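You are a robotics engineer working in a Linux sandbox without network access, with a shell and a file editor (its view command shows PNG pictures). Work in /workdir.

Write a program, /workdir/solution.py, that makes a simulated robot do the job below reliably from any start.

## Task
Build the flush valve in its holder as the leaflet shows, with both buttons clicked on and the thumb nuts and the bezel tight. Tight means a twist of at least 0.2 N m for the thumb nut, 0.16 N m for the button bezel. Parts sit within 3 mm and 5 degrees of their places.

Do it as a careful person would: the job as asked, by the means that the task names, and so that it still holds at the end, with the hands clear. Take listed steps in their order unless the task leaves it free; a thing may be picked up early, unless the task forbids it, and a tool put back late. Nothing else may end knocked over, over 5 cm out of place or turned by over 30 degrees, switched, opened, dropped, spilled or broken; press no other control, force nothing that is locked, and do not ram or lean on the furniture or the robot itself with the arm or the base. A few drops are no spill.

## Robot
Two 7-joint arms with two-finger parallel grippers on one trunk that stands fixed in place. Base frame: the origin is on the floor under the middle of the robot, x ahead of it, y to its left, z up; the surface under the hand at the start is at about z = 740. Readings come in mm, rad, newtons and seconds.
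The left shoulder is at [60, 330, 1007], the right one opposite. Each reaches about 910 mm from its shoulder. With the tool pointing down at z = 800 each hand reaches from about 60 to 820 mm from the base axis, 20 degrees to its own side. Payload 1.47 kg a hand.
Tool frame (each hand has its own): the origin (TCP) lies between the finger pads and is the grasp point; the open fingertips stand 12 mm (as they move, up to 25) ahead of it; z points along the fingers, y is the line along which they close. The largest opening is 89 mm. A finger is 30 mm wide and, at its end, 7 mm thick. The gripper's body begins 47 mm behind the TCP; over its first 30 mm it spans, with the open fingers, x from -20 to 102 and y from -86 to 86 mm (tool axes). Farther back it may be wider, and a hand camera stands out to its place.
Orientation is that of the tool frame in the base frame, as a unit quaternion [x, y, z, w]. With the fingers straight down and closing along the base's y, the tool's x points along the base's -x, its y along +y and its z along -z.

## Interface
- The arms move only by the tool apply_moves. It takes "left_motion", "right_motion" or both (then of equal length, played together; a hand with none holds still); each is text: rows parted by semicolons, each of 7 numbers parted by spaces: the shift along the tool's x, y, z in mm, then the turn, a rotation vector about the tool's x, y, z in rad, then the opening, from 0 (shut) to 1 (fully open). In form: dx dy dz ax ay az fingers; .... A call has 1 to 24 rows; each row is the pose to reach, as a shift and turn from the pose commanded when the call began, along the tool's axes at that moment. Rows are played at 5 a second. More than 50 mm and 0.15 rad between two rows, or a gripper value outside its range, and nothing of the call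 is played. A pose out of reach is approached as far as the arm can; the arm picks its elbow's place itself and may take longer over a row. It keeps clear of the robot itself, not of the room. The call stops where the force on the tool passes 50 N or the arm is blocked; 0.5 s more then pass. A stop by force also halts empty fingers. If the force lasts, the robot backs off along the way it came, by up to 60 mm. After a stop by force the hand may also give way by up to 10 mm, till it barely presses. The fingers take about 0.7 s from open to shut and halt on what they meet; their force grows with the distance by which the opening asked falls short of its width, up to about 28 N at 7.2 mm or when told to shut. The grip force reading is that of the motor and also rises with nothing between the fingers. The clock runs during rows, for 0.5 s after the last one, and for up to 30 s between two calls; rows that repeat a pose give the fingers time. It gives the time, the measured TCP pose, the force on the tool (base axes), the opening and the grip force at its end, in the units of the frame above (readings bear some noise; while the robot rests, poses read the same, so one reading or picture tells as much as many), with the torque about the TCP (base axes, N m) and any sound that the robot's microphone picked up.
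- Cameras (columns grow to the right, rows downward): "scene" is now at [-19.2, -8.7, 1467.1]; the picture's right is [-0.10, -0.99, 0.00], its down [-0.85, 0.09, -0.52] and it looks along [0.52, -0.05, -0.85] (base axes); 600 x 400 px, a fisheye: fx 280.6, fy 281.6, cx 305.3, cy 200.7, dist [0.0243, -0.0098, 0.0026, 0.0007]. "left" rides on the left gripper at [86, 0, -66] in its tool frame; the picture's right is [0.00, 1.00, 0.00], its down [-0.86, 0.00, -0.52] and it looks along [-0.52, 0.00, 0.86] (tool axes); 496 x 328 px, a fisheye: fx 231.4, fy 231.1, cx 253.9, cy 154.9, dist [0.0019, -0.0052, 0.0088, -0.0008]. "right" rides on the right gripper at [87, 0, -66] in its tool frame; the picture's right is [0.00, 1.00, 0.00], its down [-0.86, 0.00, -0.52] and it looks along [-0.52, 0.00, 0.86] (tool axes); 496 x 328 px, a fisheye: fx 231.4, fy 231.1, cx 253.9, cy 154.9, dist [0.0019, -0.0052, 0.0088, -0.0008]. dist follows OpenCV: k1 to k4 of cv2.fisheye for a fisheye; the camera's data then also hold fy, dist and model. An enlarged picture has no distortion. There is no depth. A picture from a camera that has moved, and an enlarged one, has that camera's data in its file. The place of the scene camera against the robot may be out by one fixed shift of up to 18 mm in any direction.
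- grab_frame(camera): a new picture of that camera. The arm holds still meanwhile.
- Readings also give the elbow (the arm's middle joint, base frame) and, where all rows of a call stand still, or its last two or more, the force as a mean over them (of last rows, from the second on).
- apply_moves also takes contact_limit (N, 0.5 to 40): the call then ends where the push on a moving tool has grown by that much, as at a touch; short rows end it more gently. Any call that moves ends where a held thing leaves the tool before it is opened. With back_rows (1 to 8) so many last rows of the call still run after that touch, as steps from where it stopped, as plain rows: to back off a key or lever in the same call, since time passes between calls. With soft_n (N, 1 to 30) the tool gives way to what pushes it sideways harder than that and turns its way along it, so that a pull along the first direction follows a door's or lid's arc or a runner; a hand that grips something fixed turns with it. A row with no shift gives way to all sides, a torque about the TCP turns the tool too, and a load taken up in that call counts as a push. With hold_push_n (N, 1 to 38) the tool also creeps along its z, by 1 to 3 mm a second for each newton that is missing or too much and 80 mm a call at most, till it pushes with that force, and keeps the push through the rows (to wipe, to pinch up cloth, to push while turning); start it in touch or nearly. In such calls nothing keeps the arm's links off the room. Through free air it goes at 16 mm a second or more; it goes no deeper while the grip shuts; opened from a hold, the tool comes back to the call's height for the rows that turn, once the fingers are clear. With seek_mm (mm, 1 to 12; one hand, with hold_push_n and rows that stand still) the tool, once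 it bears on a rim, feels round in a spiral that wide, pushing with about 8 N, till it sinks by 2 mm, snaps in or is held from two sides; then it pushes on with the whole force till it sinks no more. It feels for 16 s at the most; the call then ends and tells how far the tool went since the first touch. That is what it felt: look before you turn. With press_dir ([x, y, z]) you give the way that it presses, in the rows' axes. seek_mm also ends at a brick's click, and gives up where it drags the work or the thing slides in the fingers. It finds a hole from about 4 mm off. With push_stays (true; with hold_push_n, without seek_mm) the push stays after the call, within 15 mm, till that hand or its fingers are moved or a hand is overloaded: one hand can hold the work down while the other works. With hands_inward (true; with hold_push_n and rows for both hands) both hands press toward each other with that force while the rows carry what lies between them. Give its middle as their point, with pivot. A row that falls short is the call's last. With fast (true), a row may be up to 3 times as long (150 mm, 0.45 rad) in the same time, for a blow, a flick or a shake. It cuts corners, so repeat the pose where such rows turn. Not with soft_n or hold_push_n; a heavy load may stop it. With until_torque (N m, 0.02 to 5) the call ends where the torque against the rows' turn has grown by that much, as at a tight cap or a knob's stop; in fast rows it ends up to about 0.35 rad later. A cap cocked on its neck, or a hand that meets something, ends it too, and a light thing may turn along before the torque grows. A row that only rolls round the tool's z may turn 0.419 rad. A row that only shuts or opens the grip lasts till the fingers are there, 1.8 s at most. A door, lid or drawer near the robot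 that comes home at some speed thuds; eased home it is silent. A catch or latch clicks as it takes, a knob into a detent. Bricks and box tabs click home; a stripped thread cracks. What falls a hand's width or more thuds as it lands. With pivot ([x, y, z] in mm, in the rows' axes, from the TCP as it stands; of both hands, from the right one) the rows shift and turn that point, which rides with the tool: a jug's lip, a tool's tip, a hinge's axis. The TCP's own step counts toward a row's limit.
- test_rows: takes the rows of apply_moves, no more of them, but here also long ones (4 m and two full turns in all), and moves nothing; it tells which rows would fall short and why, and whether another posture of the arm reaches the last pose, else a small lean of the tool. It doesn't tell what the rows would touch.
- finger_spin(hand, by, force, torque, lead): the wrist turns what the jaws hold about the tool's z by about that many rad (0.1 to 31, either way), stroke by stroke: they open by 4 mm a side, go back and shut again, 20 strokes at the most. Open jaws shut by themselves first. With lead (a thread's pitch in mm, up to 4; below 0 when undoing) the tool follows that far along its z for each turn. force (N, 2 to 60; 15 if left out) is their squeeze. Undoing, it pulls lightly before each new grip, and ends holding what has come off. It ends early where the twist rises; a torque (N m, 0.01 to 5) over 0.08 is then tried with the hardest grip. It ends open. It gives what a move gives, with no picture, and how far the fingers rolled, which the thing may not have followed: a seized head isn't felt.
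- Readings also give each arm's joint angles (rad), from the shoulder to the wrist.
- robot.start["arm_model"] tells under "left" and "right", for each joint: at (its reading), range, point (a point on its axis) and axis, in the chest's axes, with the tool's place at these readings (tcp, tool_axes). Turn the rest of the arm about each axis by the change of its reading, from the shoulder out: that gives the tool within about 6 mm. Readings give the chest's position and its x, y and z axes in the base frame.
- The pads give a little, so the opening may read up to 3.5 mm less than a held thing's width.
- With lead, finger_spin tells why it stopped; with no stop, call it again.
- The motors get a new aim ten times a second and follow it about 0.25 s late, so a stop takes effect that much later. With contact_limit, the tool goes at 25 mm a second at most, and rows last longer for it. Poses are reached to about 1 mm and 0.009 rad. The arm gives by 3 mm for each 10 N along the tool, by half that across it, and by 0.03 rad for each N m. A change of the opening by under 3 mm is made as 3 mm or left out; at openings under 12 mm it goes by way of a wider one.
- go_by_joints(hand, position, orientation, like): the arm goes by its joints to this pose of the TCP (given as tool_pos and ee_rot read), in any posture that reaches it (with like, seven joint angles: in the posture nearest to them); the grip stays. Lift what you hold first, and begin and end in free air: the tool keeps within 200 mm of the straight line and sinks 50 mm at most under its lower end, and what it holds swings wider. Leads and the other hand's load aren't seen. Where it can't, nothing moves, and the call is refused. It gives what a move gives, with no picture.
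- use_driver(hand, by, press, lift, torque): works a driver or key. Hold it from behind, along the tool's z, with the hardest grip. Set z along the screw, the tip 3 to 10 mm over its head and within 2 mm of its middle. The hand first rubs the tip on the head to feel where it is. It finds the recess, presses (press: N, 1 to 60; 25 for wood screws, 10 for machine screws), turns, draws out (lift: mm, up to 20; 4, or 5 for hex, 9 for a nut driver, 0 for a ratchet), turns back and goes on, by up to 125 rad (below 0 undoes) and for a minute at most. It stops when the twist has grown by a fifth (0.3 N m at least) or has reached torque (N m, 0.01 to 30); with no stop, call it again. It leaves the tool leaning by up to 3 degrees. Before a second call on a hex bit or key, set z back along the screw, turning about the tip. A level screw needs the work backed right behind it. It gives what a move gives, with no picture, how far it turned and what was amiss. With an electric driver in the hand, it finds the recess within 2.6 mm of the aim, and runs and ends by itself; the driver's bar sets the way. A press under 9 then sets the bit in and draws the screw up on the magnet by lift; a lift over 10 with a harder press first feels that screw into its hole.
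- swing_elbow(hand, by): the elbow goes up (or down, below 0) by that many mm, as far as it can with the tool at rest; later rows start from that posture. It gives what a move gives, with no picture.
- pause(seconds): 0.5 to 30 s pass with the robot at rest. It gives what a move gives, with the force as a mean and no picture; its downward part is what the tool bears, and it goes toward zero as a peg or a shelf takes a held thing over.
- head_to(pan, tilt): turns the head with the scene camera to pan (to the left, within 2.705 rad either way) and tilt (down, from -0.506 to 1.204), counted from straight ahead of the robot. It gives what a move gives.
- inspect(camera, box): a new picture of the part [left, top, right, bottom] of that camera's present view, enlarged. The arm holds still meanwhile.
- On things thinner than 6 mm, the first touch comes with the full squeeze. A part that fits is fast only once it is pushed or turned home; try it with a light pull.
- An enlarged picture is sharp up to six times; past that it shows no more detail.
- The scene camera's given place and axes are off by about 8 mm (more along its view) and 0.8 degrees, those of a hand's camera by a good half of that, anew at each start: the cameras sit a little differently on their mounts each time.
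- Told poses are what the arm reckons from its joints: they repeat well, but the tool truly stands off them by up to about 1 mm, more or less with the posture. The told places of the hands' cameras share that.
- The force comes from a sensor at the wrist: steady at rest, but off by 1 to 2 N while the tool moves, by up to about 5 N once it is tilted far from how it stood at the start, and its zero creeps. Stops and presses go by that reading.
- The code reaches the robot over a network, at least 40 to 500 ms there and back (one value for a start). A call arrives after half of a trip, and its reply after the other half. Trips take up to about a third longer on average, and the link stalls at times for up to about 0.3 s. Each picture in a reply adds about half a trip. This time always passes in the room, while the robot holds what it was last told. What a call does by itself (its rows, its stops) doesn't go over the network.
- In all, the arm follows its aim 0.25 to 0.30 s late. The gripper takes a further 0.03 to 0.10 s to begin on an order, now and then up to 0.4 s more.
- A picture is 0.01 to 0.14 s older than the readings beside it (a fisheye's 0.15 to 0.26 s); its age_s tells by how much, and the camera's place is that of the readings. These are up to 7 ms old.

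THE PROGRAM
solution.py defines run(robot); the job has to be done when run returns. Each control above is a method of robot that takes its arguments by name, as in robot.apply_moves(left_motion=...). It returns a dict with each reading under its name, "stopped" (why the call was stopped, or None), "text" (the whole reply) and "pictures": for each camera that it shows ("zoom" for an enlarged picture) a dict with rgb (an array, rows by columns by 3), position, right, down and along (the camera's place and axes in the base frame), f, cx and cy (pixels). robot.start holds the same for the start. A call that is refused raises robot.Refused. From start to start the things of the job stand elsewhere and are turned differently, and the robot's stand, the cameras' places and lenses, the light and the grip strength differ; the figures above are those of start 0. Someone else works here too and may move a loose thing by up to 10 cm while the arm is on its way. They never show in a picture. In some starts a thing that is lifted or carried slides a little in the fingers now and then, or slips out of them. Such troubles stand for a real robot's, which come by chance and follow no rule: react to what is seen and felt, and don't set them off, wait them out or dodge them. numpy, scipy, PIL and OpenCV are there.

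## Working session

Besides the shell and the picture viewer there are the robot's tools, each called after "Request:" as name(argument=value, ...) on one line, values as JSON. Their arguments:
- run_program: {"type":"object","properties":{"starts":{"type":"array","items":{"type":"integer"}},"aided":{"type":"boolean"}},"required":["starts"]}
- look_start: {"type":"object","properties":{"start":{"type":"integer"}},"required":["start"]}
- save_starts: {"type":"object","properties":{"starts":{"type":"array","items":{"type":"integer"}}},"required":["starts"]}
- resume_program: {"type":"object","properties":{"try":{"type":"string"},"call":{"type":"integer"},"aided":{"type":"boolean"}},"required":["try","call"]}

Start 0 reads:
time_s: 0.0
left_tool_pos: [366.6, 137.2, 1096.8]
left_ee_rot: [0.0, 1.0, 0.0, 0.0]
left_contact_force: [0.0, 0.0, 0.0]
left_ft_torque: [0.0, 0.0, 0.0]
left_grip_width: 88.7
left_grasp_force: 0.0
left_joint angles: [1.066, -0.428, -0.391, 2.047, -0.159, 1.494, -2.423]
left_elbow: [40.2, 407.2, 1293.9]
right_tool_pos: [358.0, -159.4, 1094.3]
right_ee_rot: [0.001, 1.0, 0.0, 0.0]
right_contact_force: [0.0, 0.0, 0.0]
right_ft_torque: [0.0, 0.0, 0.0]
right_grip_width: 88.7
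right_grasp_force: 0.0
right_joint angles: [1.122, -0.515, -0.445, 2.103, -0.213, 1.513, -2.398]
right_elbow: [36.0, -433.1, 1284.9]
chest position: [-0.1, -0.1, 1007.0]
chest axes: [[1.0, 0.0, 0.0], [0.0, 1.0, 0.0], [0.0, 0.0, 1.0]]
head pan, tilt: [-0.105, 1.021]
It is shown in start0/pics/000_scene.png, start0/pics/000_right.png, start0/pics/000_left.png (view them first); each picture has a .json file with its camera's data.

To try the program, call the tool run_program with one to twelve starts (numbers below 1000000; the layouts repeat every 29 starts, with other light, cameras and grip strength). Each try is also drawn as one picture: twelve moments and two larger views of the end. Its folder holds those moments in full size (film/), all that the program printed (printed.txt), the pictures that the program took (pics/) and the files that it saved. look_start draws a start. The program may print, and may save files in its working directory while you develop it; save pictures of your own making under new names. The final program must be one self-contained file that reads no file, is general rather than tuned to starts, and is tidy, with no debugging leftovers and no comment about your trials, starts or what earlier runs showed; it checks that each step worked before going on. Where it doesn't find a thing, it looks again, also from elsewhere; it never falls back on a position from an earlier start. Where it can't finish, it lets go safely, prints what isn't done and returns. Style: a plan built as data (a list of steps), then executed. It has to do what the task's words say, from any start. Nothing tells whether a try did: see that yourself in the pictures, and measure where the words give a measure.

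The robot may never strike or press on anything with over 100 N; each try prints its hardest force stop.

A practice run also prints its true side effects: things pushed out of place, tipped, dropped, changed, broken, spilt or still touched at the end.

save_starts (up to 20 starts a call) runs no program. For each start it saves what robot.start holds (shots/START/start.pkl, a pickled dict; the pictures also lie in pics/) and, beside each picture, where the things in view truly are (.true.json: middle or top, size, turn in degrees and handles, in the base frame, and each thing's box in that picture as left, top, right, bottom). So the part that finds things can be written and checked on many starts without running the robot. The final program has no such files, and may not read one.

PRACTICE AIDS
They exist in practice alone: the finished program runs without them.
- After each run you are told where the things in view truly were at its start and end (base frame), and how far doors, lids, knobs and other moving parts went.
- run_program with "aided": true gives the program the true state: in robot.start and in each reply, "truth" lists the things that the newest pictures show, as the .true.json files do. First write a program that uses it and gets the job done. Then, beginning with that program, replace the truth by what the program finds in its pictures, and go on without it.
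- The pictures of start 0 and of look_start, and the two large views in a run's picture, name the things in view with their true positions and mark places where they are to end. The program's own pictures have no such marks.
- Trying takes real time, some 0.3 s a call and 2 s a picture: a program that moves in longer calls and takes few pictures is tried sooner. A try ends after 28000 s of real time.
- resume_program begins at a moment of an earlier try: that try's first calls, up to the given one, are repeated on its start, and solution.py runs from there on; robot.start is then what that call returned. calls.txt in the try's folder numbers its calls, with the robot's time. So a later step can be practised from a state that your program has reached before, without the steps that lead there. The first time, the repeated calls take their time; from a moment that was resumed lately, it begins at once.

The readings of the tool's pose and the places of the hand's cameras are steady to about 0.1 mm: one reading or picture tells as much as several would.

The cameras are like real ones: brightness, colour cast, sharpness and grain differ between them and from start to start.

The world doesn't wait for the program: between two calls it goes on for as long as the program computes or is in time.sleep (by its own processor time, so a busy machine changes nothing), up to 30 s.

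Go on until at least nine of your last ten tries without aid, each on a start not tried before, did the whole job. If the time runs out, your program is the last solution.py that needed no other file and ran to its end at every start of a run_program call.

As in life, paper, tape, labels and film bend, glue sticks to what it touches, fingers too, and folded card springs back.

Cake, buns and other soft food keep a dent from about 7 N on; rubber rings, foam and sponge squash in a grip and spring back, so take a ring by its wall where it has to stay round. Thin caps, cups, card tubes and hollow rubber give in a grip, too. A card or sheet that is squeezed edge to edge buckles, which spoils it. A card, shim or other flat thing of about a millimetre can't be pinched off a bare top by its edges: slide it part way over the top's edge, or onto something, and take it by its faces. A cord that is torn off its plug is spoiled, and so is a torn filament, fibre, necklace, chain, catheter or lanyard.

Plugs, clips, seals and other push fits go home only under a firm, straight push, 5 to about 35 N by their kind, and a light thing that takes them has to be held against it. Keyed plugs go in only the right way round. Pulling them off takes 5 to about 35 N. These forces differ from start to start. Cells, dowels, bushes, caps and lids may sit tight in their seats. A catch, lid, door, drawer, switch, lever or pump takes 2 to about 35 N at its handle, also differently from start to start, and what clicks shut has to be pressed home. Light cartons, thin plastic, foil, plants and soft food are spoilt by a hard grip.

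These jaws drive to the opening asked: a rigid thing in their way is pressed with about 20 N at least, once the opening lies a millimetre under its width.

```bash
cd /workdir; ls -laR . | head -50; cat start0/pics/*.json; nproc; free -g; python3 -c "import cv2, scipy, numpy; print(cv2.__version__, scipy.__version__, numpy.__version__)"
```

```text
.:
total 16
drwxr-xr-x  4 agent agent 4096 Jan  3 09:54 .
drwxr-xr-x 22 root  root  4096 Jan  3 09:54 ..
drwxr-xr-x  2 agent agent 4096 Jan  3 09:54 pics
drwxr-xr-x  3 agent agent 4096 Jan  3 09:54 start0

./pics:
total 8
drwxr-xr-x 2 agent agent 4096 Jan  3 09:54 .
drwxr-xr-x 4 agent agent 4096 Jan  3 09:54 ..

./start0:
total 12
drwxr-xr-x 3 agent agent 4096 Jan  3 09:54 .
drwxr-xr-x 4 agent agent 4096 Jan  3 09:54 ..
drwxr-xr-x 2 agent agent 4096 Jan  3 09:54 pics

./start0/pics:
total 852
drwxr-xr-x 2 agent agent   4096 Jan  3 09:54 .
drwxr-xr-x 3 agent agent   4096 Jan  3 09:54 ..
-rw-r--r-- 1 agent agent    269 Jan  1  1970 000_left.json
-rw-r--r-- 1 agent agent 255240 Jan  1  1970 000_left.png
-rw-r--r-- 1 agent agent    271 Jan  1  1970 000_right.json
-rw-r--r-- 1 agent agent 231260 Jan  1  1970 000_right.png
-rw-r--r-- 1 agent agent    271 Jan  1  1970 000_scene.json
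-rw-r--r-- 1 agent agent 357768 Jan  1  1970 000_scene.png
{"position": [280.2, 138.0, 1163.3], "right": [0.0005, 1.0, 0.0011], "down": [0.8558, -0.001, 0.5173], "along": [0.5173, 0.0006, -0.8558], "f": 231.4, "cx": 253.9, "cy": 154.9, "fy": 231.1, "dist": [0.0019, -0.0052, 0.0088, -0.0008], "model": "fisheye", "age_s": 0.248}{"position": [271.2, -159.5, 1161.8], "right": [0.0018, 1.0, 0.001], "down": [0.8558, -0.0021, 0.5173], "along": [0.5173, -0.0001, -0.8558], "f": 231.4, "cx": 253.9, "cy": 154.9, "fy": 231.1, "dist": [0.0019, -0.0052, 0.0088, -0.0008], "model": "fisheye", "age_s": 0.168}{"position": [-19.2, -8.7, 1467.1], "right": [-0.1048, -0.9945, 0.0], "down": [-0.8476, 0.0893, -0.5231], "along": [0.5202, -0.0548, -0.8523], "f": 280.6, "cx": 305.3, "cy": 200.7, "fy": 281.6, "dist": [0.0243, -0.0098, 0.0026, 0.0007], "model": "fisheye", "age_s": 0.23}2
               total        used        free      shared  buff/cache   available
Mem:               3           0           3           0           0           3
Swap:              0           0           0
4.12.0 1.16.1 2.3.5
```

View /workdir/start0/pics/000_scene.png

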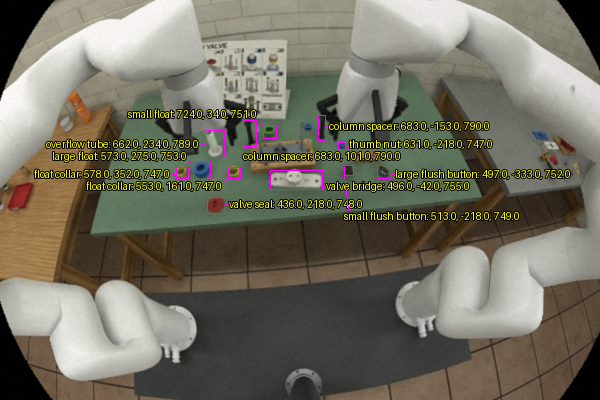

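View /workdir/start0/pics/000_right.png

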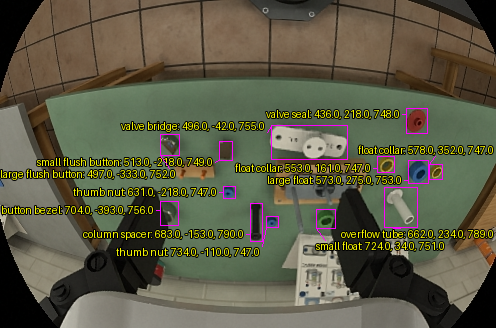

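View /workdir/start0/pics/000_left.png

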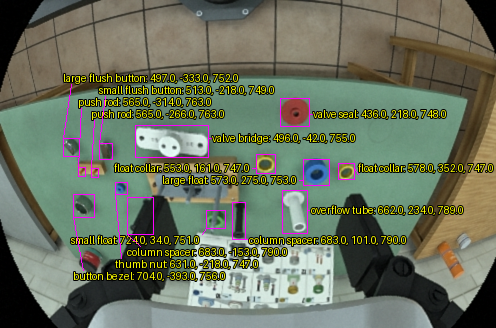

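Request:
save_starts(starts=[0,1,2,3,4,5,6,7,8,9,10,11,12,13,14,15,16,17,18,19])

```text
shots/0: start.pkl, pics/000_scene.true.json, pics/000_right.true.json, pics/000_left.true.json
shots/1: start.pkl, pics/000_scene.true.json, pics/000_right.true.json, pics/000_left.true.json
shots/2: start.pkl, pics/000_scene.true.json, pics/000_right.true.json, pics/000_left.true.json
shots/3: start.pkl, pics/000_scene.true.json, pics/000_right.true.json, pics/000_left.true.json
shots/4: start.pkl, pics/000_scene.true.json, pics/000_right.true.json, pics/000_left.true.json
shots/5: start.pkl, pics/000_scene.true.json, pics/000_right.true.json, pics/000_left.true.json
shots/6: start.pkl, pics/000_scene.true.json, pics/000_right.true.json, pics/000_left.true.json
shots/7: start.pkl, pics/000_scene.true.json, pics/000_right.true.json, pics/000_left.true.json
shots/8: start.pkl, pics/000_scene.true.json, pics/000_right.true.json, pics/000_left.true.json
shots/9: start.pkl, pics/000_scene.true.json, pics/000_right.true.json, pics/000_left.true.json
shots/10: start.pkl, pics/000_scene.true.json, pics/000_right.true.json, pics/000_left.true.json
shots/11: start.pkl, pics/000_scene.true.json, pics/000_right.true.json, pics/000_left.true.json
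shots/12: start.pkl, pics/000_scene.true.json, pics/000_right.true.json, pics/000_left.true.json
shots/13: start.pkl, pics/000_scene.true.json, pics/000_right.true.json, pics/000_left.true.json
shots/14: start.pkl, pics/000_scene.true.json, pics/000_right.true.json, pics/000_left.true.json
shots/15: start.pkl, pics/000_scene.true.json, pics/000_right.true.json, pics/000_left.true.json
shots/16: start.pkl, pics/000_scene.true.json, pics/000_right.true.json, pics/000_left.true.json
shots/17: start.pkl, pics/000_scene.true.json, pics/000_right.true.json, pics/000_left.true.json
shots/18: start.pkl, pics/000_scene.true.json, pics/000_right.true.json, pics/000_left.true.json
shots/19: start.pkl, pics/000_scene.true.json, pics/000_right.true.json, pics/000_left.true.json
```

Request:
look_start(start=1)

```text
time_s: 0.0
left_tool_pos: [337.0, 199.9, 1116.5]
left_ee_rot: [0.001, 1.0, 0.002, 0.0]
left_contact_force: [0.0, 0.0, 0.0]
left_ft_torque: [0.0, 0.0, 0.0]
left_grip_width: 88.9
left_grasp_force: 0.0
left_joint angles: [0.897, -0.599, -0.304, 2.119, -0.171, 1.602, -2.505]
left_elbow: [-5.2, 436.9, 1277.1]
right_tool_pos: [433.0, -164.0, 1027.8]
right_ee_rot: [0.001, 1.0, 0.0, 0.0]
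right_contact_force: [0.0, 0.0, 0.0]
right_ft_torque: [0.0, 0.0, 0.0]
right_grip_width: 88.9
right_grasp_force: 0.0
right_joint angles: [1.445, -0.398, -0.876, 2.103, -0.312, 1.314, -2.449]
right_elbow: [89.0, -417.1, 1290.0]
chest position: [-0.0, 0.1, 1006.9]
chest axes: [[1.0, -0.0004, 0.0], [0.0004, 1.0, 0.0], [0.0, 0.0, 1.0]]
head pan, tilt: [0.089, 1.145]
pictures: runs/002_start1/pics/000_scene.png, runs/002_start1/pics/000_right.png, runs/002_start1/pics/000_left.png
```

```bash
cd /workdir; ls -R shots/0; cat shots/0/pics/000_scene.true.json; echo; cat shots/0/pics/000_left.true.json; python3 -c "
import pickle
d=pickle.load(open('shots/0/start.pkl','rb'))
for k,v in d.items():
    if k=='pictures':
        for c,p in v.items(): print(c,{a:(b if a!='rgb' else b.shape) for a,b in p.items()})
    else: print(k,':',v)
"
```

```text
shots/0:
pics
start.pkl

shots/0/pics:
000_left.json
000_left.png
000_left.true.json
000_right.json
000_right.png
000_right.true.json
000_scene.json
000_scene.png
000_scene.true.json
{"time_s": 0.0, "things": [{"name": "valve seal", "centre": [436.0, 218.0, 748.0], "size": [57.0, 57.0, 16.0], "yaw": 138.0, "tilt": 0, "foot_top_z": [740.0, 756.0], "handles": [[436.0, 218.0, 750.0]], "box": [207, 197, 225, 213]}, {"name": "overflow tube", "centre": [662.0, 234.0, 789.0], "size": [52.0, 52.0, 98.0], "yaw": -7.0, "tilt": 0, "foot_top_z": [740.0, 838.0], "box": [205, 130, 224, 157]}, {"name": "large float", "centre": [573.0, 275.0, 753.0], "size": [54.0, 54.0, 26.0], "yaw": 86.0, "tilt": 0, "foot_top_z": [740.0, 766.0], "box": [193, 161, 210, 179]}, {"name": "float collar", "centre": [553.0, 161.0, 747.0], "size": [38.0, 38.0, 15.0], "yaw": 123.0, "tilt": 0, "foot_top_z": [740.0, 755.0], "box": [228, 167, 240, 178]}, {"name": "small float",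 "centre": [724.0, 34.0, 751.0], "size": [46.0, 46.0, 22.0], "yaw": 97.0, "tilt": 0, "foot_top_z": [740.0, 762.0], "box": [263, 125, 276, 138]}, {"name": "float collar", "centre": [578.0, 352.0, 747.0], "size": [38.0, 38.0, 15.0], "yaw": 17.0, "tilt": 0, "foot_top_z": [740.0, 755.0], "box": [176, 167, 188, 178]}, {"name": "column spacer", "centre": [683.0, 101.0, 790.0], "size": [26.0, 26.0, 100.0], "yaw": -64.0, "tilt": 0, "foot_top_z": [740.0, 840.0], "box": [243, 120, 256, 146]}, {"name": "push rod", "centre": [565.0, -266.0, 763.0], "size": [8.0, 8.0, 38.0], "yaw": -90.0, "tilt": 0, "foot_top_z": [744.0, 782.0]}, {"name": "column spacer", "centre": [683.0, -153.0, 790.0], "size": [26.0, 26.0, 100.0], "yaw": 174.0, "tilt": 0, "foot_top_z": [740.0, 840.0], "box": [318, 115, 325, 140]}, {"name": "push rod", "centre": [565.0, -314.0, 763.0], "size": [8.0, 8.0, 38.0], "yaw": -90.0, "tilt": 0, "foot_top_z": [744.0, 782.0]}, {"name": "valve bridge", "centre": [496.0, -42.0, 755.0], "size": [164.0, 50.0, 31.0], "yaw": -99.0, "tilt": 0, "foot_top_z": [740.0, 771.0], "box": [270, 170, 322, 189]}, {"name": "thumb nut", "centre": [631.0, -218.0, 747.0], "size": [26.0, 26.0, 15.0], "yaw": -66.0, "tilt": 0, "foot_top_z": [740.0, 755.0], "box": [338, 142, 345, 149]}, {"name": "thumb nut", "centre": [734.0, -110.0, 747.0], "size": [26.0, 26.0, 15.0], "yaw": -101.0, "tilt": 0, "foot_top_z": [740.0, 755.0]}, {"name": "small flush button", "centre": [513.0, -218.0, 749.0], "size": [17.0, 41.0, 24.0], "yaw": -94.0, "tilt": 90, "foot_top_z": [740.0, 757.0], "box": [344, 165, 353, 175]}, {"name": "large flush button", "centre": [497.0, -333.0, 752.0], "size": [23.0, 42.0, 24.0], "yaw": 127.0, "tilt": 0, "foot_top_z": [740.0, 764.0], "box": [377, 165, 391, 178]}, {"name": "button bezel", "centre":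 [704.0, -393.0, 756.0], "size": [57.0, 57.0, 33.0], "yaw": 129.0, "tilt": 0, "foot_top_z": [740.0, 773.0]}]}
{"time_s": 0.0, "things": [{"name": "valve seal", "centre": [436.0, 218.0, 748.0], "size": [57.0, 57.0, 16.0], "yaw": 138.0, "tilt": 0, "foot_top_z": [740.0, 756.0], "handles": [[436.0, 218.0, 750.0]], "box": [280, 98, 309, 126]}, {"name": "overflow tube", "centre": [662.0, 234.0, 789.0], "size": [52.0, 52.0, 98.0], "yaw": -7.0, "tilt": 0, "foot_top_z": [740.0, 838.0], "box": [282, 190, 307, 233]}, {"name": "large float", "centre": [573.0, 275.0, 753.0], "size": [54.0, 54.0, 26.0], "yaw": 86.0, "tilt": 0, "foot_top_z": [740.0, 766.0], "box": [303, 159, 329, 185]}, {"name": "float collar", "centre": [553.0, 161.0, 747.0], "size": [38.0, 38.0, 15.0], "yaw": 123.0, "tilt": 0, "foot_top_z": [740.0, 755.0], "box": [256, 154, 275, 173]}, {"name": "small float", "centre": [724.0, 34.0, 751.0], "size": [46.0, 46.0, 22.0], "yaw": 97.0, "tilt": 0, "foot_top_z": [740.0, 762.0], "box": [206, 210, 225, 228]}, {"name": "float collar", "centre": [578.0, 352.0, 747.0], "size": [38.0, 38.0, 15.0], "yaw": 17.0, "tilt": 0, "foot_top_z": [740.0, 755.0], "box": [338, 163, 354, 179]}, {"name": "column spacer", "centre": [683.0, 101.0, 790.0], "size": [26.0, 26.0, 100.0], "yaw": -64.0, "tilt": 0, "foot_top_z": [740.0, 840.0], "box": [232, 202, 245, 239]}, {"name": "push rod", "centre": [565.0, -266.0, 763.0], "size": [8.0, 8.0, 38.0], "yaw": -90.0, "tilt": 0, "foot_top_z": [744.0, 782.0], "box": [91, 168, 98, 177]}, {"name": "column spacer", "centre": [683.0, -153.0, 790.0], "size": [26.0, 26.0, 100.0], "yaw": 174.0, "tilt": 0, "foot_top_z": [740.0, 840.0], "box": [127, 197, 153, 234]}, {"name": "push rod", "centre": [565.0, -314.0, 763.0], "size": [8.0, 8.0, 38.0], "yaw": -90.0, "tilt":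 0, "foot_top_z": [744.0, 782.0], "box": [78, 167, 85, 176]}, {"name": "valve bridge", "centre": [496.0, -42.0, 755.0], "size": [164.0, 50.0, 31.0], "yaw": -99.0, "tilt": 0, "foot_top_z": [740.0, 771.0], "box": [135, 125, 208, 157]}, {"name": "thumb nut", "centre": [631.0, -218.0, 747.0], "size": [26.0, 26.0, 15.0], "yaw": -66.0, "tilt": 0, "foot_top_z": [740.0, 755.0], "box": [115, 182, 127, 194]}, {"name": "thumb nut", "centre": [734.0, -110.0, 747.0], "size": [26.0, 26.0, 15.0], "yaw": -101.0, "tilt": 0, "foot_top_z": [740.0, 755.0]}, {"name": "small flush button", "centre": [513.0, -218.0, 749.0], "size": [17.0, 41.0, 24.0], "yaw": -94.0, "tilt": 90, "foot_top_z": [740.0, 757.0], "box": [99, 143, 112, 159]}, {"name": "large flush button", "centre": [497.0, -333.0, 752.0], "size": [23.0, 42.0, 24.0], "yaw": 127.0, "tilt": 0, "foot_top_z": [740.0, 764.0], "box": [63, 138, 79, 156]}, {"name": "button bezel", "centre": [704.0, -393.0, 756.0], "size": [57.0, 57.0, 33.0], "yaw": 129.0, "tilt": 0, "foot_top_z": [740.0, 773.0], "box": [73, 194, 94, 217]}]}stopped : None
text : time_s: 0.0
left_tool_pos: [366.6, 137.2, 1096.8]
left_ee_rot: [0.0, 1.0, 0.0, 0.0]
left_contact_force: [0.0, 0.0, 0.0]
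left_ft_torque: [0.0, 0.0, 0.0]
left_grip_width: 88.7
left_grasp_force: 0.0
left_joint angles: [1.066, -0.428, -0.391, 2.047, -0.159, 1.494, -2.423]
left_elbow: [40.2, 407.2, 1293.9]
right_tool_pos: [358.0, -159.4, 1094.3]
right_ee_rot: [0.001, 1.0, 0.0, 0.0]
right_contact_force: [0.0, 0.0, 0.0]
right_ft_torque: [0.0, 0.0, 0.0]
right_grip_width: 88.7
right_grasp_force: 0.0
right_joint angles: [1.122, -0.515, -0.445, 2.103, -0.213, 1.513, -2.398]
right_elbow: [36.0, -433.1, 1284.9]
chest position: [-0.1, -0.1, 1007.0]
chest axes: [[1.0, 0.0, 0.0], [0.0, 1.0, 0.0], [0.0, 0.0, 1.0]]
head pan, tilt: [-0.105, 1.021]
time_s : 0.0
left_tool_pos : [366.6, 137.2, 1096.8]
left_ee_rot : [0.0, 1.0, 0.0, 0.0]
left_contact_force : [0.0, 0.0, 0.0]
left_ft_torque : [0.0, 0.0, 0.0]
left_grip_width : 88.7
left_grasp_force : 0.0
left_joint angles : [1.066, -0.428, -0.391, 2.047, -0.159, 1.494, -2.423]
left_elbow : [40.2, 407.2, 1293.9]
right_tool_pos : [358.0, -159.4, 1094.3]
right_ee_rot : [0.001, 1.0, 0.0, 0.0]
right_contact_force : [0.0, 0.0, 0.0]
right_ft_torque : [0.0, 0.0, 0.0]
right_grip_width : 88.7
right_grasp_force : 0.0
right_joint angles : [1.122, -0.515, -0.445, 2.103, -0.213, 1.513, -2.398]
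right_elbow : [36.0, -433.1, 1284.9]
chest position : [-0.1, -0.1, 1007.0]
chest axes : [[1.0, 0.0, 0.0], [0.0, 1.0, 0.0], [0.0, 0.0, 1.0]]
head pan, tilt : [-0.105, 1.021]
scene {'position': array([ -19.2,   -8.7, 1467.1]), 'right': array([-0.1048, -0.9945,  0.    ]), 'down': array([-0.8476,  0.0893, -0.5231]), 'along': array([ 0.5202, -0.0548, -0.8523]), 'f': 280.6, 'cx': 305.3, 'cy': 200.7, 'fy': 281.6, 'dist': array([ 0.0243, -0.0098,  0.0026,  0.0007]), 'model': 'fisheye', 'age_s': 0.23, 'rgb': (400, 600, 3)}
right {'position': array([ 271.2, -159.5, 1161.8]), 'right': array([0.0018, 1.    , 0.001 ]), 'down': array([ 0.8558, -0.0021,  0.5173]), 'along': array([ 5.173e-01, -1.000e-04, -8.558e-01]), 'f': 231.4, 'cx': 253.9, 'cy': 154.9, 'fy': 231.1, 'dist': array([ 0.0019, -0.0052,  0.0088, -0.0008]), 'model': 'fisheye', 'age_s': 0.168, 'rgb': (328, 496, 3)}
left {'position': array([ 280.2,  138. , 1163.3]), 'right': array([5.0e-04, 1.0e+00, 1.1e-03]), 'down': array([ 0.8558, -0.001 ,  0.5173]), 'along': array([ 5.173e-01,  6.000e-04, -8.558e-01]), 'f': 231.4, 'cx': 253.9, 'cy': 154.9, 'fy': 231.1, 'dist': array([ 0.0019, -0.0052,  0.0088, -0.0008]), 'model': 'fisheye', 'age_s': 0.248, 'rgb': (328, 496, 3)}
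arm_model : {'left': {'at': [1.06675, -0.42726, -0.39113, 2.04745, -0.159, 1.4933, -2.42217], 'range': [[-3.05433, 3.05433], [-2.02458, 2.05949], [-3.05433, 3.05433], [-0.05236, 3.15905], [-3.05433, 3.05433], [-1.65806, 3.10669], [-3.05433, 3.05433]], 'point': [[60.0, 330.0, 0.0], [60.0, 330.0, 0.0], [1.4, 436.3, 266.7], [40.2, 407.3, 286.8], [309.4, 187.4, 336.6], [309.4, 187.4, 336.6], [366.6, 137.3, 239.6]], 'axis': [[0.0, 0.0, -1.0], [0.8757, 0.4829, 0.0], [0.2001, -0.3628, -0.9101], [0.642, 0.7502, -0.1579], [-0.7494, 0.6576, 0.0773], [0.6595, 0.7517, -0.0001], [-0.0001, 0.0001, 1.0]], 'slides': [False, False, False, False, False, False, False], 'tcp': [366.6, 137.2, 89.8], 'tool_axes': [[-1.0, 0.0007, -0.0001], [0.0007, 1.0, -0.0001], [0.0001, -0.0001, -1.0]]}, 'right': {'at': [1.12242, -0.51505, -0.44454, 2.10277, -0.21363, 1.5125, -2.39738], 'range': [[-3.05433, 3.05433], [-2.02458, 2.05949], [-3.05433, 3.05433], [-0.05236, 3.15905], [-3.05433, 3.05433], [-1.65806, 3.10669], [-3.05433, 3.05433]], 'point': [[60.0, -330.0, 0.0], [60.0, -330.0, 0.0], [-2.6, -460.0, 255.0], [35.7, -432.7, 278.3], [302.1, -210.8, 334.0], [302.1, -210.8, 334.0], [358.1, -159.4, 237.0]], 'axis': [[0.0, 0.0, 1.0], [-0.9011, 0.4335, 0.0], [-0.2135, -0.4438, 0.8703], [-0.6513, 0.7287, 0.2118], [0.7359, 0.6746, -0.0582], [-0.6757, 0.7371, 0.0002], [0.0, 0.0002, -1.0]], 'slides': [False, False, False, False, False, False, False], 'tcp': [358.1, -159.3, 87.2], 'tool_axes': [[-1.0, 0.0022, 0.0], [0.0022, 1.0, 0.0002], [0.0, 0.0002, -1.0]]}}
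```

View /workdir/runs/002_start1/pics/000_scene.png

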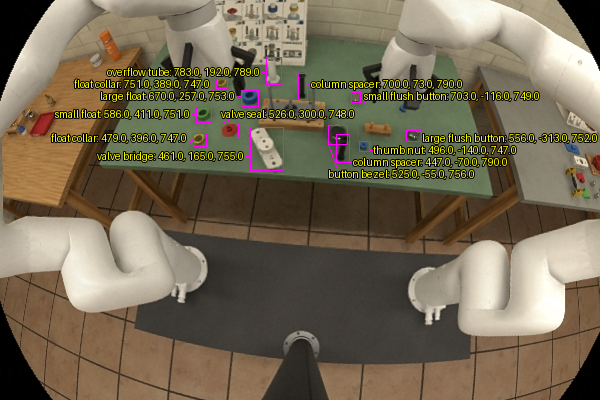

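```bash
cd /workdir; cat > solution.py <<'E'
import numpy as np, time
def run(robot):
    print(robot.start.get("truth"))
    print([m for m in dir(robot) if not m.startswith('_')])
    t=time.time()
    r=robot.go_by_joints(hand="left", position=[330,380,1100], orientation=[0,1,0,0]); print(r["text"], time.time()-t)
    r=robot.go_by_joints(hand="right", position=[330,-380,1100], orientation=[0,1,0,0]); print(r["text"], time.time()-t)
    r=robot.head_to(pan=0.05,tilt=0.75); print(r["text"], r["pictures"].keys(), time.time()-t)
    r=robot.inspect(camera="scene", box=[230,130,380,270]); print(r["text"], {k:(v if k!='rgb' else v.shape) for k,v in r["pictures"]["zoom"].items()}, time.time()-t)
    r=robot.grab_frame(camera="scene"); print(r["text"], time.time()-t)
    r=robot.apply_moves(left_motion="0 0 0 0 0 0 1"); print(r["text"], r["pictures"].keys(), time.time()-t)
    print(r.get("truth"))
E
```

```text
(no output)
```

Request:
run_program(starts=[0], aided=true)

```text
start 0: the program ran to its end; ended at 6 s after 6 calls; force stops 0; side effects: none; picture: runs/003_start0/film.png
truly, at the start (base frame, mm): valve seal middle [436.0, 218.0, 748.0], turned 138.0 degrees; overflow tube middle [662.0, 234.0, 789.0], turned -7.0 degrees; large float middle [573.0, 275.0, 753.0], turned 86.0 degrees; float collar middle [553.0, 161.0, 747.0], turned 123.0 degrees; small float middle [724.0, 34.0, 751.0], turned 97.0 degrees; float collar middle [578.0, 352.0, 747.0], turned 17.0 degrees; column spacer middle [683.0, 101.0, 790.0], turned -64.0 degrees; push rod middle [565.0, -266.0, 763.0], turned -90.0 degrees; column spacer middle [683.0, -153.0, 790.0], turned 174.0 degrees; push rod middle [565.0, -314.0, 763.0], turned -90.0 degrees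; valve bridge middle [496.0, -42.0, 755.0], turned -99.0 degrees; thumb nut middle [631.0, -218.0, 747.0], turned -66.0 degrees; thumb nut middle [734.0, -110.0, 747.0], turned -101.0 degrees; small flush button middle [513.0, -218.0, 749.0], turned -94.0 degrees; large flush button middle [497.0, -333.0, 752.0], turned 127.0 degrees; button bezel middle [704.0, -393.0, 756.0], turned 129.0 degrees
truly, at the end (base frame, mm): valve seal middle [436.0, 218.0, 748.0], turned 138.0 degrees; overflow tube middle [662.0, 234.0, 789.0], turned -7.0 degrees; large float middle [573.0, 275.0, 753.0], turned 86.0 degrees; float collar middle [553.0, 161.0, 747.0], turned 123.0 degrees; small float middle [724.0, 34.0, 751.0], turned 97.0 degrees; float collar middle [578.0, 352.0, 747.0], turned 17.0 degrees; column spacer middle [683.0, 101.0, 790.0], turned -64.0 degrees; push rod middle [565.0, -266.0, 763.0], turned -90.0 degrees; column spacer middle [683.0, -153.0, 790.0], turned 174.0 degrees; push rod middle [565.0, -314.0, 763.0], turned -90.0 degrees; valve bridge middle [496.0, -42.0, 755.0], turned -99.0 degrees; thumb nut middle [631.0, -218.0, 747.0], turned -66.0 degrees; thumb nut middle [734.0, -110.0, 747.0], turned -101.0 degrees; small flush button middle [513.0, -218.0, 749.0], turned -94.0 degrees; large flush button middle [497.0, -333.0, 752.0], turned 127.0 degrees; button bezel middle [704.0, -393.0, 756.0], turned 129.0 degrees
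ol's z of: [1.396, -6.283]
chest position: [-0.1, -0.1, 1007.0]
chest axes: [[1.0, 0.0, 0.0], [0.0, 1.0, 0.0], [0.0, 0.0, 1.0]]
head pan, tilt: [0.051, 0.75] dict_keys([]) 6.197360515594482
[{'name': 'valve seal', 'centre': [436.0, 218.0, 748.0], 'size': [57.0, 57.0, 16.0], 'yaw': 138.0, 'tilt': 0, 'foot_top_z': [740.0, 756.0], 'handles': [[436.0, 218.0, 750.0]]}, {'name': 'overflow tube', 'centre': [662.0, 234.0, 789.0], 'size': [52.0, 52.0, 98.0], 'yaw': -7.0, 'tilt': 0, 'foot_top_z': [740.0, 838.0]}, {'name': 'large float', 'centre': [573.0, 275.0, 753.0], 'size': [54.0, 54.0, 26.0], 'yaw': 86.0, 'tilt': 0, 'foot_top_z': [740.0, 766.0]}, {'name': 'float collar', 'centre': [553.0, 161.0, 747.0], 'size': [38.0, 38.0, 15.0], 'yaw': 123.0, 'tilt': 0, 'foot_top_z': [740.0, 755.0]}, {'name': 'small float', 'centre': [724.0, 34.0, 751.0], 'size': [46.0, 46.0, 22.0], 'yaw': 97.0, 'tilt': 0, 'foot_top_z': [740.0, 762.0]}, {'name': 'float collar', 'centre': [578.0, 352.0, 747.0], 'size': [38.0, 38.0, 15.0], 'yaw': 17.0, 'tilt': 0, 'foot_top_z': [740.0, 755.0]}, {'name': 'column spacer', 'centre': [683.0, 101.0, 790.0], 'size': [26.0, 26.0, 100.0], 'yaw': -64.0, 'tilt': 0, 'foot_top_z': [740.0, 840.0]}, {'name': 'push rod', 'centre': [565.0, -266.0, 763.0], 'size': [8.0, 8.0, 38.0], 'yaw': -90.0, 'tilt': 0, 'foot_top_z': [744.0, 782.0]}, {'name': 'column spacer', 'centre': [683.0, -153.0, 790.0], 'size': [26.0, 26.0, 100.0], 'yaw': 174.0, 'tilt': 0, 'foot_top_z': [740.0, 840.0]}, {'name': 'push rod', 'centre': [565.0, -314.0, 763.0], 'size': [8.0, 8.0, 38.0], 'yaw': -90.0, 'tilt': 0, 'foot_top_z': [744.0, 782.0]}, {'name': 'valve bridge', 'centre': [496.0, -42.0, 755.0], 'size': [164.0, 50.0, 31.0], 'yaw': -99.0, 'tilt': 0, 'foot_top_z': [740.0, 771.0]}, {'name': 'thumb nut', 'centre':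 [631.0, -218.0, 747.0], 'size': [26.0, 26.0, 15.0], 'yaw': -66.0, 'tilt': 0, 'foot_top_z': [740.0, 755.0]}, {'name': 'thumb nut', 'centre': [734.0, -110.0, 747.0], 'size': [26.0, 26.0, 15.0], 'yaw': -101.0, 'tilt': 0, 'foot_top_z': [740.0, 755.0]}, {'name': 'small flush button', 'centre': [513.0, -218.0, 749.0], 'size': [17.0, 41.0, 24.0], 'yaw': -94.0, 'tilt': 90, 'foot_top_z': [740.0, 757.0]}, {'name': 'large flush button', 'centre': [497.0, -333.0, 752.0], 'size': [23.0, 42.0, 24.0], 'yaw': 127.0, 'tilt': 0, 'foot_top_z': [740.0, 764.0]}, {'name': 'button bezel', 'centre': [704.0, -393.0, 756.0], 'size': [57.0, 57.0, 33.0], 'yaw': 129.0, 'tilt': 0, 'foot_top_z': [740.0, 773.0]}]
```

```bash
cd /workdir; ls -R runs/003_start0; cut -c1-400 runs/003_start0/printed.txt | head -120; cat runs/003_start0/calls.txt
```

```text
runs/003_start0:
calls.txt
film
film.png
pics
printed.txt
solution.py

runs/003_start0/film:
00_0s.png
01_0s.png
02_0s.png
03_5s.png
04_5s.png
05_5s.png
06_5s.png
07_5s.png
08_5s.png
09_6s.png
10_6s.png
11_6s.png

runs/003_start0/pics:
000_left.json
000_left.png
000_right.json
000_right.png
000_scene.json
000_scene.png
004_zoom.json
004_zoom.png
005_scene.json
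005_scene.png
[{'name': 'valve seal', 'centre': [436.0, 218.0, 748.0], 'size': [57.0, 57.0, 16.0], 'yaw': 138.0, 'tilt': 0, 'foot_top_z': [740.0, 756.0], 'handles': [[436.0, 218.0, 750.0]]}, {'name': 'overflow tube', 'centre': [662.0, 234.0, 789.0], 'size': [52.0, 52.0, 98.0], 'yaw': -7.0, 'tilt': 0, 'foot_top_z': [740.0, 838.0]}, {'name': 'large float', 'centre': [573.0, 275.0, 753.0], 'size': [54.0, 54.0, 26.
['Refused', 'start']
time_s: 1.4
left_tool_pos: [329.8, 381.1, 1099.6]
left_ee_rot: [-0.001, 1.0, -0.001, 0.0]
left_contact_force: [-0.4, 0.3, 0.2]
left_ft_torque: [-0.04, -0.06, -0.01]
left_grip_width: 88.7
left_grasp_force: 0.0
left_joint angles: [0.853, -0.918, -0.578, 2.213, -0.454, 1.74, -2.747]
left_elbow: [-54.0, 504.0, 1219.8]
right_tool_pos: [357.6, -158.8, 1094.2]
right_ee_rot: [0.001, 1.0, 0.0, 0.0]
right_contact_force: [-0.2, 0.1, 0.3]
right_ft_torque: [0.0, -0.02, 0.0]
right_grip_width: 88.7
right_grasp_force: 0.1
right_joint angles: [1.122, -0.515, -0.445, 2.103, -0.213, 1.511, -2.398]
right_elbow: [35.8, -431.9, 1285.3]
chest position: [-0.2, -0.0, 1007.0]
chest axes: [[1.0, 0.0002, 0.0001], [-0.0002, 1.0, -0.0001], [-0.0001, 0.0001, 1.0]]
head pan, tilt: [-0.105, 1.021] 1.0685248374938965
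time_s: 2.9
left_tool_pos: [330.0, 379.4, 1100.2]
left_ee_rot: [0.0, 1.0, 0.001, -0.001]
left_contact_force: [0.0, -0.3, 0.0]
left_ft_torque: [0.03, -0.01, -0.01]
left_grip_width: 88.7
left_grasp_force: 0.1
left_joint angles: [0.855, -0.915, -0.574, 2.211, -0.452, 1.744, -2.744]
left_elbow: [-52.9, 503.9, 1221.0]
right_tool_pos: [329.7, -380.4, 1099.5]
right_ee_rot: [0.001, 1.0, 0.002, 0.002]
right_contact_force: [0.2, -0.1, -0.1]
right_ft_torque: [0.01, 0.01, 0.0]
right_grip_width: 88.7
right_grasp_force: 0.3
right_joint angles: [0.915, -0.955, -0.595, 2.213, -0.483, 1.763, -2.7]
right_elbow: [-46.8, -517.3, 1212.0]
chest position: [-0.1, -0.2, 1007.0]
chest axes: [[1.0, -0.0002, 0.0], [0.0002, 1.0, 0.0], [0.0, 0.0, 1.0]]
head pan, tilt: [-0.105, 1.021] 2.0937371253967285
time_s: 4.3
left_tool_pos: [329.8, 379.9, 1100.2]
left_ee_rot: [0.0, 1.0, 0.002, -0.001]
left_contact_force: [-0.2, -0.1, 0.3]
left_ft_torque: [0.01, -0.05, 0.0]
left_grip_width: 88.7
left_grasp_force: 0.0
left_joint angles: [0.855, -0.915, -0.574, 2.211, -0.454, 1.744, -2.745]
left_elbow: [-52.9, 503.9, 1221.0]
right_tool_pos: [329.7, -380.1, 1099.9]
right_ee_rot: [0.001, 1.0, -0.001, 0.002]
right_contact_force: [0.0, 0.1, 0.0]
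right_ft_torque: [-0.01, -0.01, 0.0]
right_grip_width: 88.7
right_grasp_force: 0.0
right_joint angles: [0.915, -0.951, -0.593, 2.211, -0.485, 1.765, -2.7]
right_elbow: [-47.2, -517.1, 1212.8]
chest position: [-0.1, -0.1, 1007.0]
chest axes: [[1.0, 0.0, 0.0], [0.0, 1.0, 0.0], [0.0, 0.0, 1.0]]
head pan, tilt: [0.051, 0.75] dict_keys([]) 2.972320556640625
3.83 times; it has an f, cx and cy of its own {'position': array([   1.6,    5.2, 1492.6]), 'right': array([ 0.0504, -0.9987,  0.    ]), 'down': array([-0.6806, -0.0343, -0.7318]), 'along': array([ 0.7309,  0.0369, -0.6815]), 'f': 1074.5, 'cx': 301.0, 'cy': 302.7, 'age_s': 0.203, 'rgb': (600, 600, 3)} 4.144176006317139
taken 5.50951886177063
time_s: 6.1
left_tool_pos: [329.8, 379.9, 1100.2]
left_ee_rot: [0.0, 1.0, 0.002, -0.001]
left_contact_force: [-0.2, 0.2, 0.0]
left_mean force: [-0.19, 0.0, 0.24]
left_ft_torque: [-0.03, -0.04, 0.0]
left_grip_width: 88.7
left_grasp_force: 0.0
left_joint angles: [0.855, -0.915, -0.574, 2.211, -0.454, 1.744, -2.745]
left_elbow: [-52.9, 503.9, 1221.0]
right_tool_pos: [329.7, -380.1, 1099.9]
right_ee_rot: [0.001, 1.0, -0.001, 0.002]
right_contact_force: [0.0, 0.1, -0.1]
right_mean force: [0.05, 0.06, 0.02]
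right_ft_torque: [-0.01, 0.0, 0.01]
right_grip_width: 88.7
right_grasp_force: 0.0
right_joint angles: [0.915, -0.951, -0.593, 2.211, -0.485, 1.765, -2.7]
right_elbow: [-47.2, -517.1, 1212.8]
left joints allow a turn about the tool's z of: [1.396, -6.283]
chest position: [-0.1, -0.1, 1007.0]
chest axes: [[1.0, 0.0, 0.0], [0.0, 1.0, 0.0], [0.0, 0.0, 1.0]]
head pan, tilt: [0.051, 0.75] dict_keys([]) 6.197360515594482
[{'name': 'valve seal', 'centre': [436.0, 218.0, 748.0], 'size': [57.0, 57.0, 16.0], 'yaw': 138.0, 'tilt': 0, 'foot_top_z': [740.0, 756.0], 'handles': [[436.0, 218.0, 750.0]]}, {'name': 'overflow tube', 'centre': [662.0, 234.0, 789.0], 'size': [52.0, 52.0, 98.0], 'yaw': -7.0, 'tilt': 0, 'foot_top_z': [740.0, 838.0]}, {'name': 'large float', 'centre': [573.0, 275.0, 753.0], 'size': [54.0, 54.0, 26.
1 1.4 s go_by_joints
2 2.9 s go_by_joints
3 4.3 s head_to
4 4.6 s inspect
5 5.0 s grab_frame
6 6.1 s apply_moves
```

View /workdir/runs/003_start0/film.png

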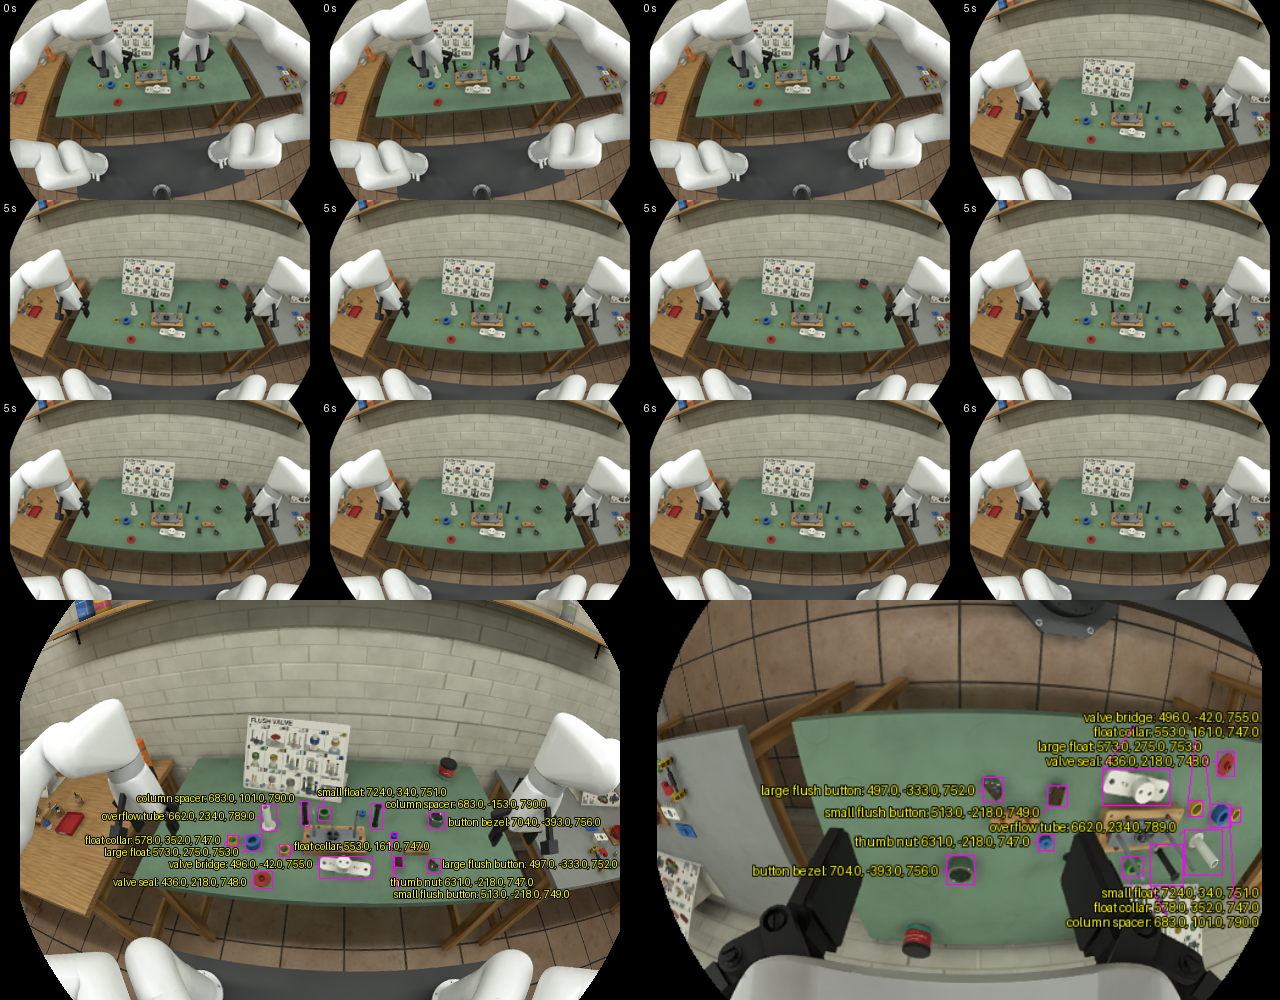

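View /workdir/runs/003_start0/pics/004_zoom.png

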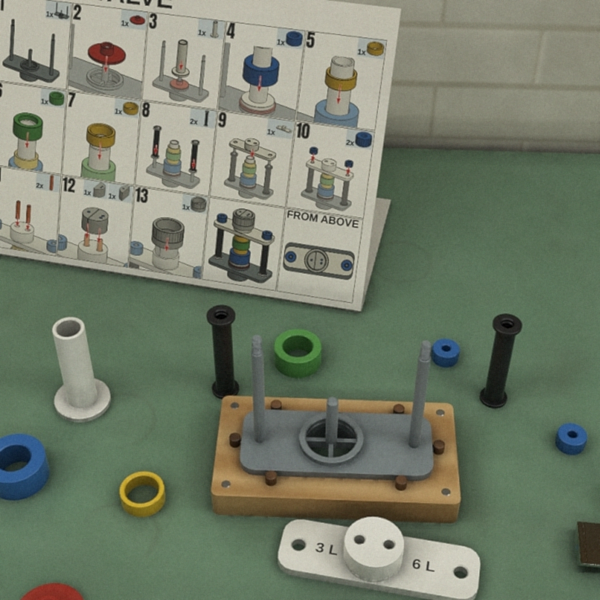

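```bash
cd /workdir; cat > solution.py <<'E'
import numpy as np, time
from scipy.spatial.transform import Rotation as R
def run(robot):
    r=robot.go_by_joints(hand="left", position=[330,380,1100], orientation=[0,1,0,0])
    r=robot.go_by_joints(hand="right", position=[330,-380,1100], orientation=[0,1,0,0])
    r=robot.head_to(pan=0.05,tilt=0.75)
    r=robot.inspect(camera="scene", box=[222,108,332,208]); print(r["text"])
    # hand camera toward leaflet
    q=(R.from_euler('y',-25,degrees=True)*R.from_quat([0,1,0,0])).as_quat()
    r=robot.go_by_joints(hand="left", position=[700,150,1040], orientation=list(q)); print(r["text"])
    r=robot.grab_frame(camera="left")
    for box in ([130,0,380,200],[130,0,260,100],[240,0,380,100],[130,80,260,180],[240,80,380,180]):
        r=robot.inspect(camera="left", box=box); print(r["text"])
E
```

```text
(no output)
```

Request:
run_program(starts=[0])

```text
start 0: the program ran to its end; ended at 10 s after 11 calls; force stops 0; side effects: none; picture: runs/004_start0/film.png
truly, at the start (base frame, mm): valve seal middle [436.0, 218.0, 748.0], turned 138.0 degrees; overflow tube middle [662.0, 234.0, 789.0], turned -7.0 degrees; large float middle [573.0, 275.0, 753.0], turned 86.0 degrees; float collar middle [553.0, 161.0, 747.0], turned 123.0 degrees; small float middle [724.0, 34.0, 751.0], turned 97.0 degrees; float collar middle [578.0, 352.0, 747.0], turned 17.0 degrees; column spacer middle [683.0, 101.0, 790.0], turned -64.0 degrees; push rod middle [565.0, -266.0, 763.0], turned -90.0 degrees; column spacer middle [683.0, -153.0, 790.0], turned 174.0 degrees; push rod middle [565.0, -314.0, 763.0], turned -90.0 degrees; valve bridge middle [496.0, -42.0, 755.0], turned -99.0 degrees; thumb nut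 middle [631.0, -218.0, 747.0], turned -66.0 degrees; thumb nut middle [734.0, -110.0, 747.0], turned -101.0 degrees; small flush button middle [513.0, -218.0, 749.0], turned -94.0 degrees; large flush button middle [497.0, -333.0, 752.0], turned 127.0 degrees; button bezel middle [704.0, -393.0, 756.0], turned 129.0 degrees
truly, at the end (base frame, mm): valve seal middle [436.0, 218.0, 748.0], turned 138.0 degrees; overflow tube middle [662.0, 234.0, 789.0], turned -7.0 degrees; large float middle [573.0, 275.0, 753.0], turned 86.0 degrees; float collar middle [553.0, 161.0, 747.0], turned 123.0 degrees; small float middle [724.0, 34.0, 751.0], turned 97.0 degrees; float collar middle [578.0, 352.0, 747.0], turned 17.0 degrees; column spacer middle [683.0, 101.0, 790.0], turned -64.0 degrees; column spacer middle [683.0, -153.0, 790.0], turned 174.0 degrees; valve bridge middle [496.0, -42.0, 755.0], turned -99.0 degrees; thumb nut middle [631.0, -218.0, 747.0], turned -66.0 degrees; thumb nut middle [734.0, -110.0, 747.0], turned -101.0 degrees; small flush button middle [513.0, -218.0, 749.0], turned -94.0 degrees; large flush button middle [497.0, -333.0, 752.0], turned 127.0 degrees; button bezel middle [704.0, -393.0, 756.0], turned 129.0 degrees; valve leaflet middle [925.0, 162.0, 873.0], turned -100.0 degrees; valve base middle [595.0, -5.0, 822.0], turned -90.0 degrees
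5.15 times; it has an f, cx and cy of its own
time_s: 7.3
left_tool_pos: [700.3, 149.9, 1039.5]
left_ee_rot: [-0.001, 0.976, -0.001, 0.217]
left_contact_force: [0.5, -0.6, 0.8]
left_ft_torque: [0.08, 0.11, 0.02]
left_grip_width: 88.7
left_grasp_force: 0.1
left_joint angles: [-0.223, 0.408, 0.661, 1.532, -0.499, 0.909, -2.557]
left_elbow: [218.0, 333.1, 1260.1]
right_tool_pos: [329.8, -380.0, 1099.9]
right_ee_rot: [0.001, 1.0, -0.001, 0.002]
right_contact_force: [-0.2, 0.1, 0.1]
right_ft_torque: [-0.01, -0.02, 0.0]
right_grip_width: 88.7
right_grasp_force: 0.2
right_joint angles: [0.915, -0.951, -0.593, 2.211, -0.485, 1.765, -2.7]
right_elbow: [-47.2, -517.1, 1212.8]
chest position: [-0.1, -0.1, 1007.0]
chest axes: [[1.0, 0.0, 0.0], [0.0, 1.0, 0.0], [0.0, 0.0, 1.0]]
head pan, tilt: [0.051, 0.75]
1.47 times; it has an f, cx and cy of its own
2.85 times; it has an f, cx and cy of its own
2.66 times; it has an f, cx and cy of its own
3.32 times; it has an f, cx and cy of its own
3.09 times; it has an f, cx and cy of its own
```

```bash
cd /workdir; ls runs/004_start0/pics
```

```text
000_left.json
000_left.png
000_right.json
000_right.png
000_scene.json
000_scene.png
004_zoom.json
004_zoom.png
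007_left.json
007_left.png
008_zoom.json
008_zoom.png
009_zoom.json
009_zoom.png
010_zoom.json
010_zoom.png
011_zoom.json
011_zoom.png
012_zoom.json
012_zoom.png
```

View /workdir/runs/004_start0/pics/004_zoom.png

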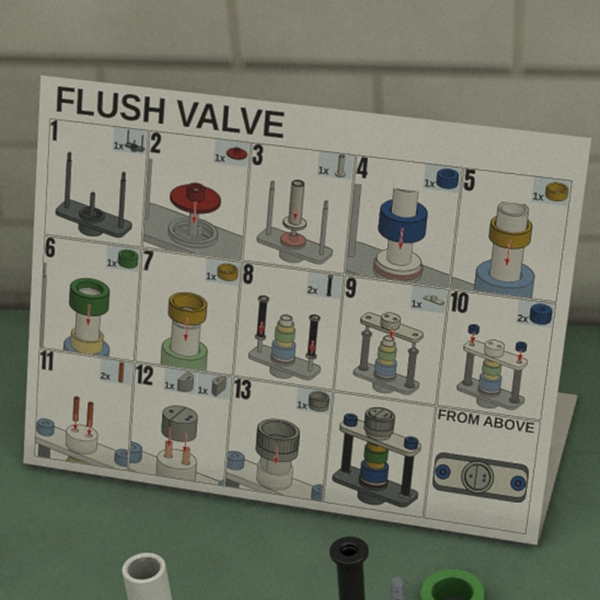

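View /workdir/runs/004_start0/pics/006_left.png

```text
The path /workdir/runs/004_start0/pics/006_left.png does not exist. Please provide a valid path.
```

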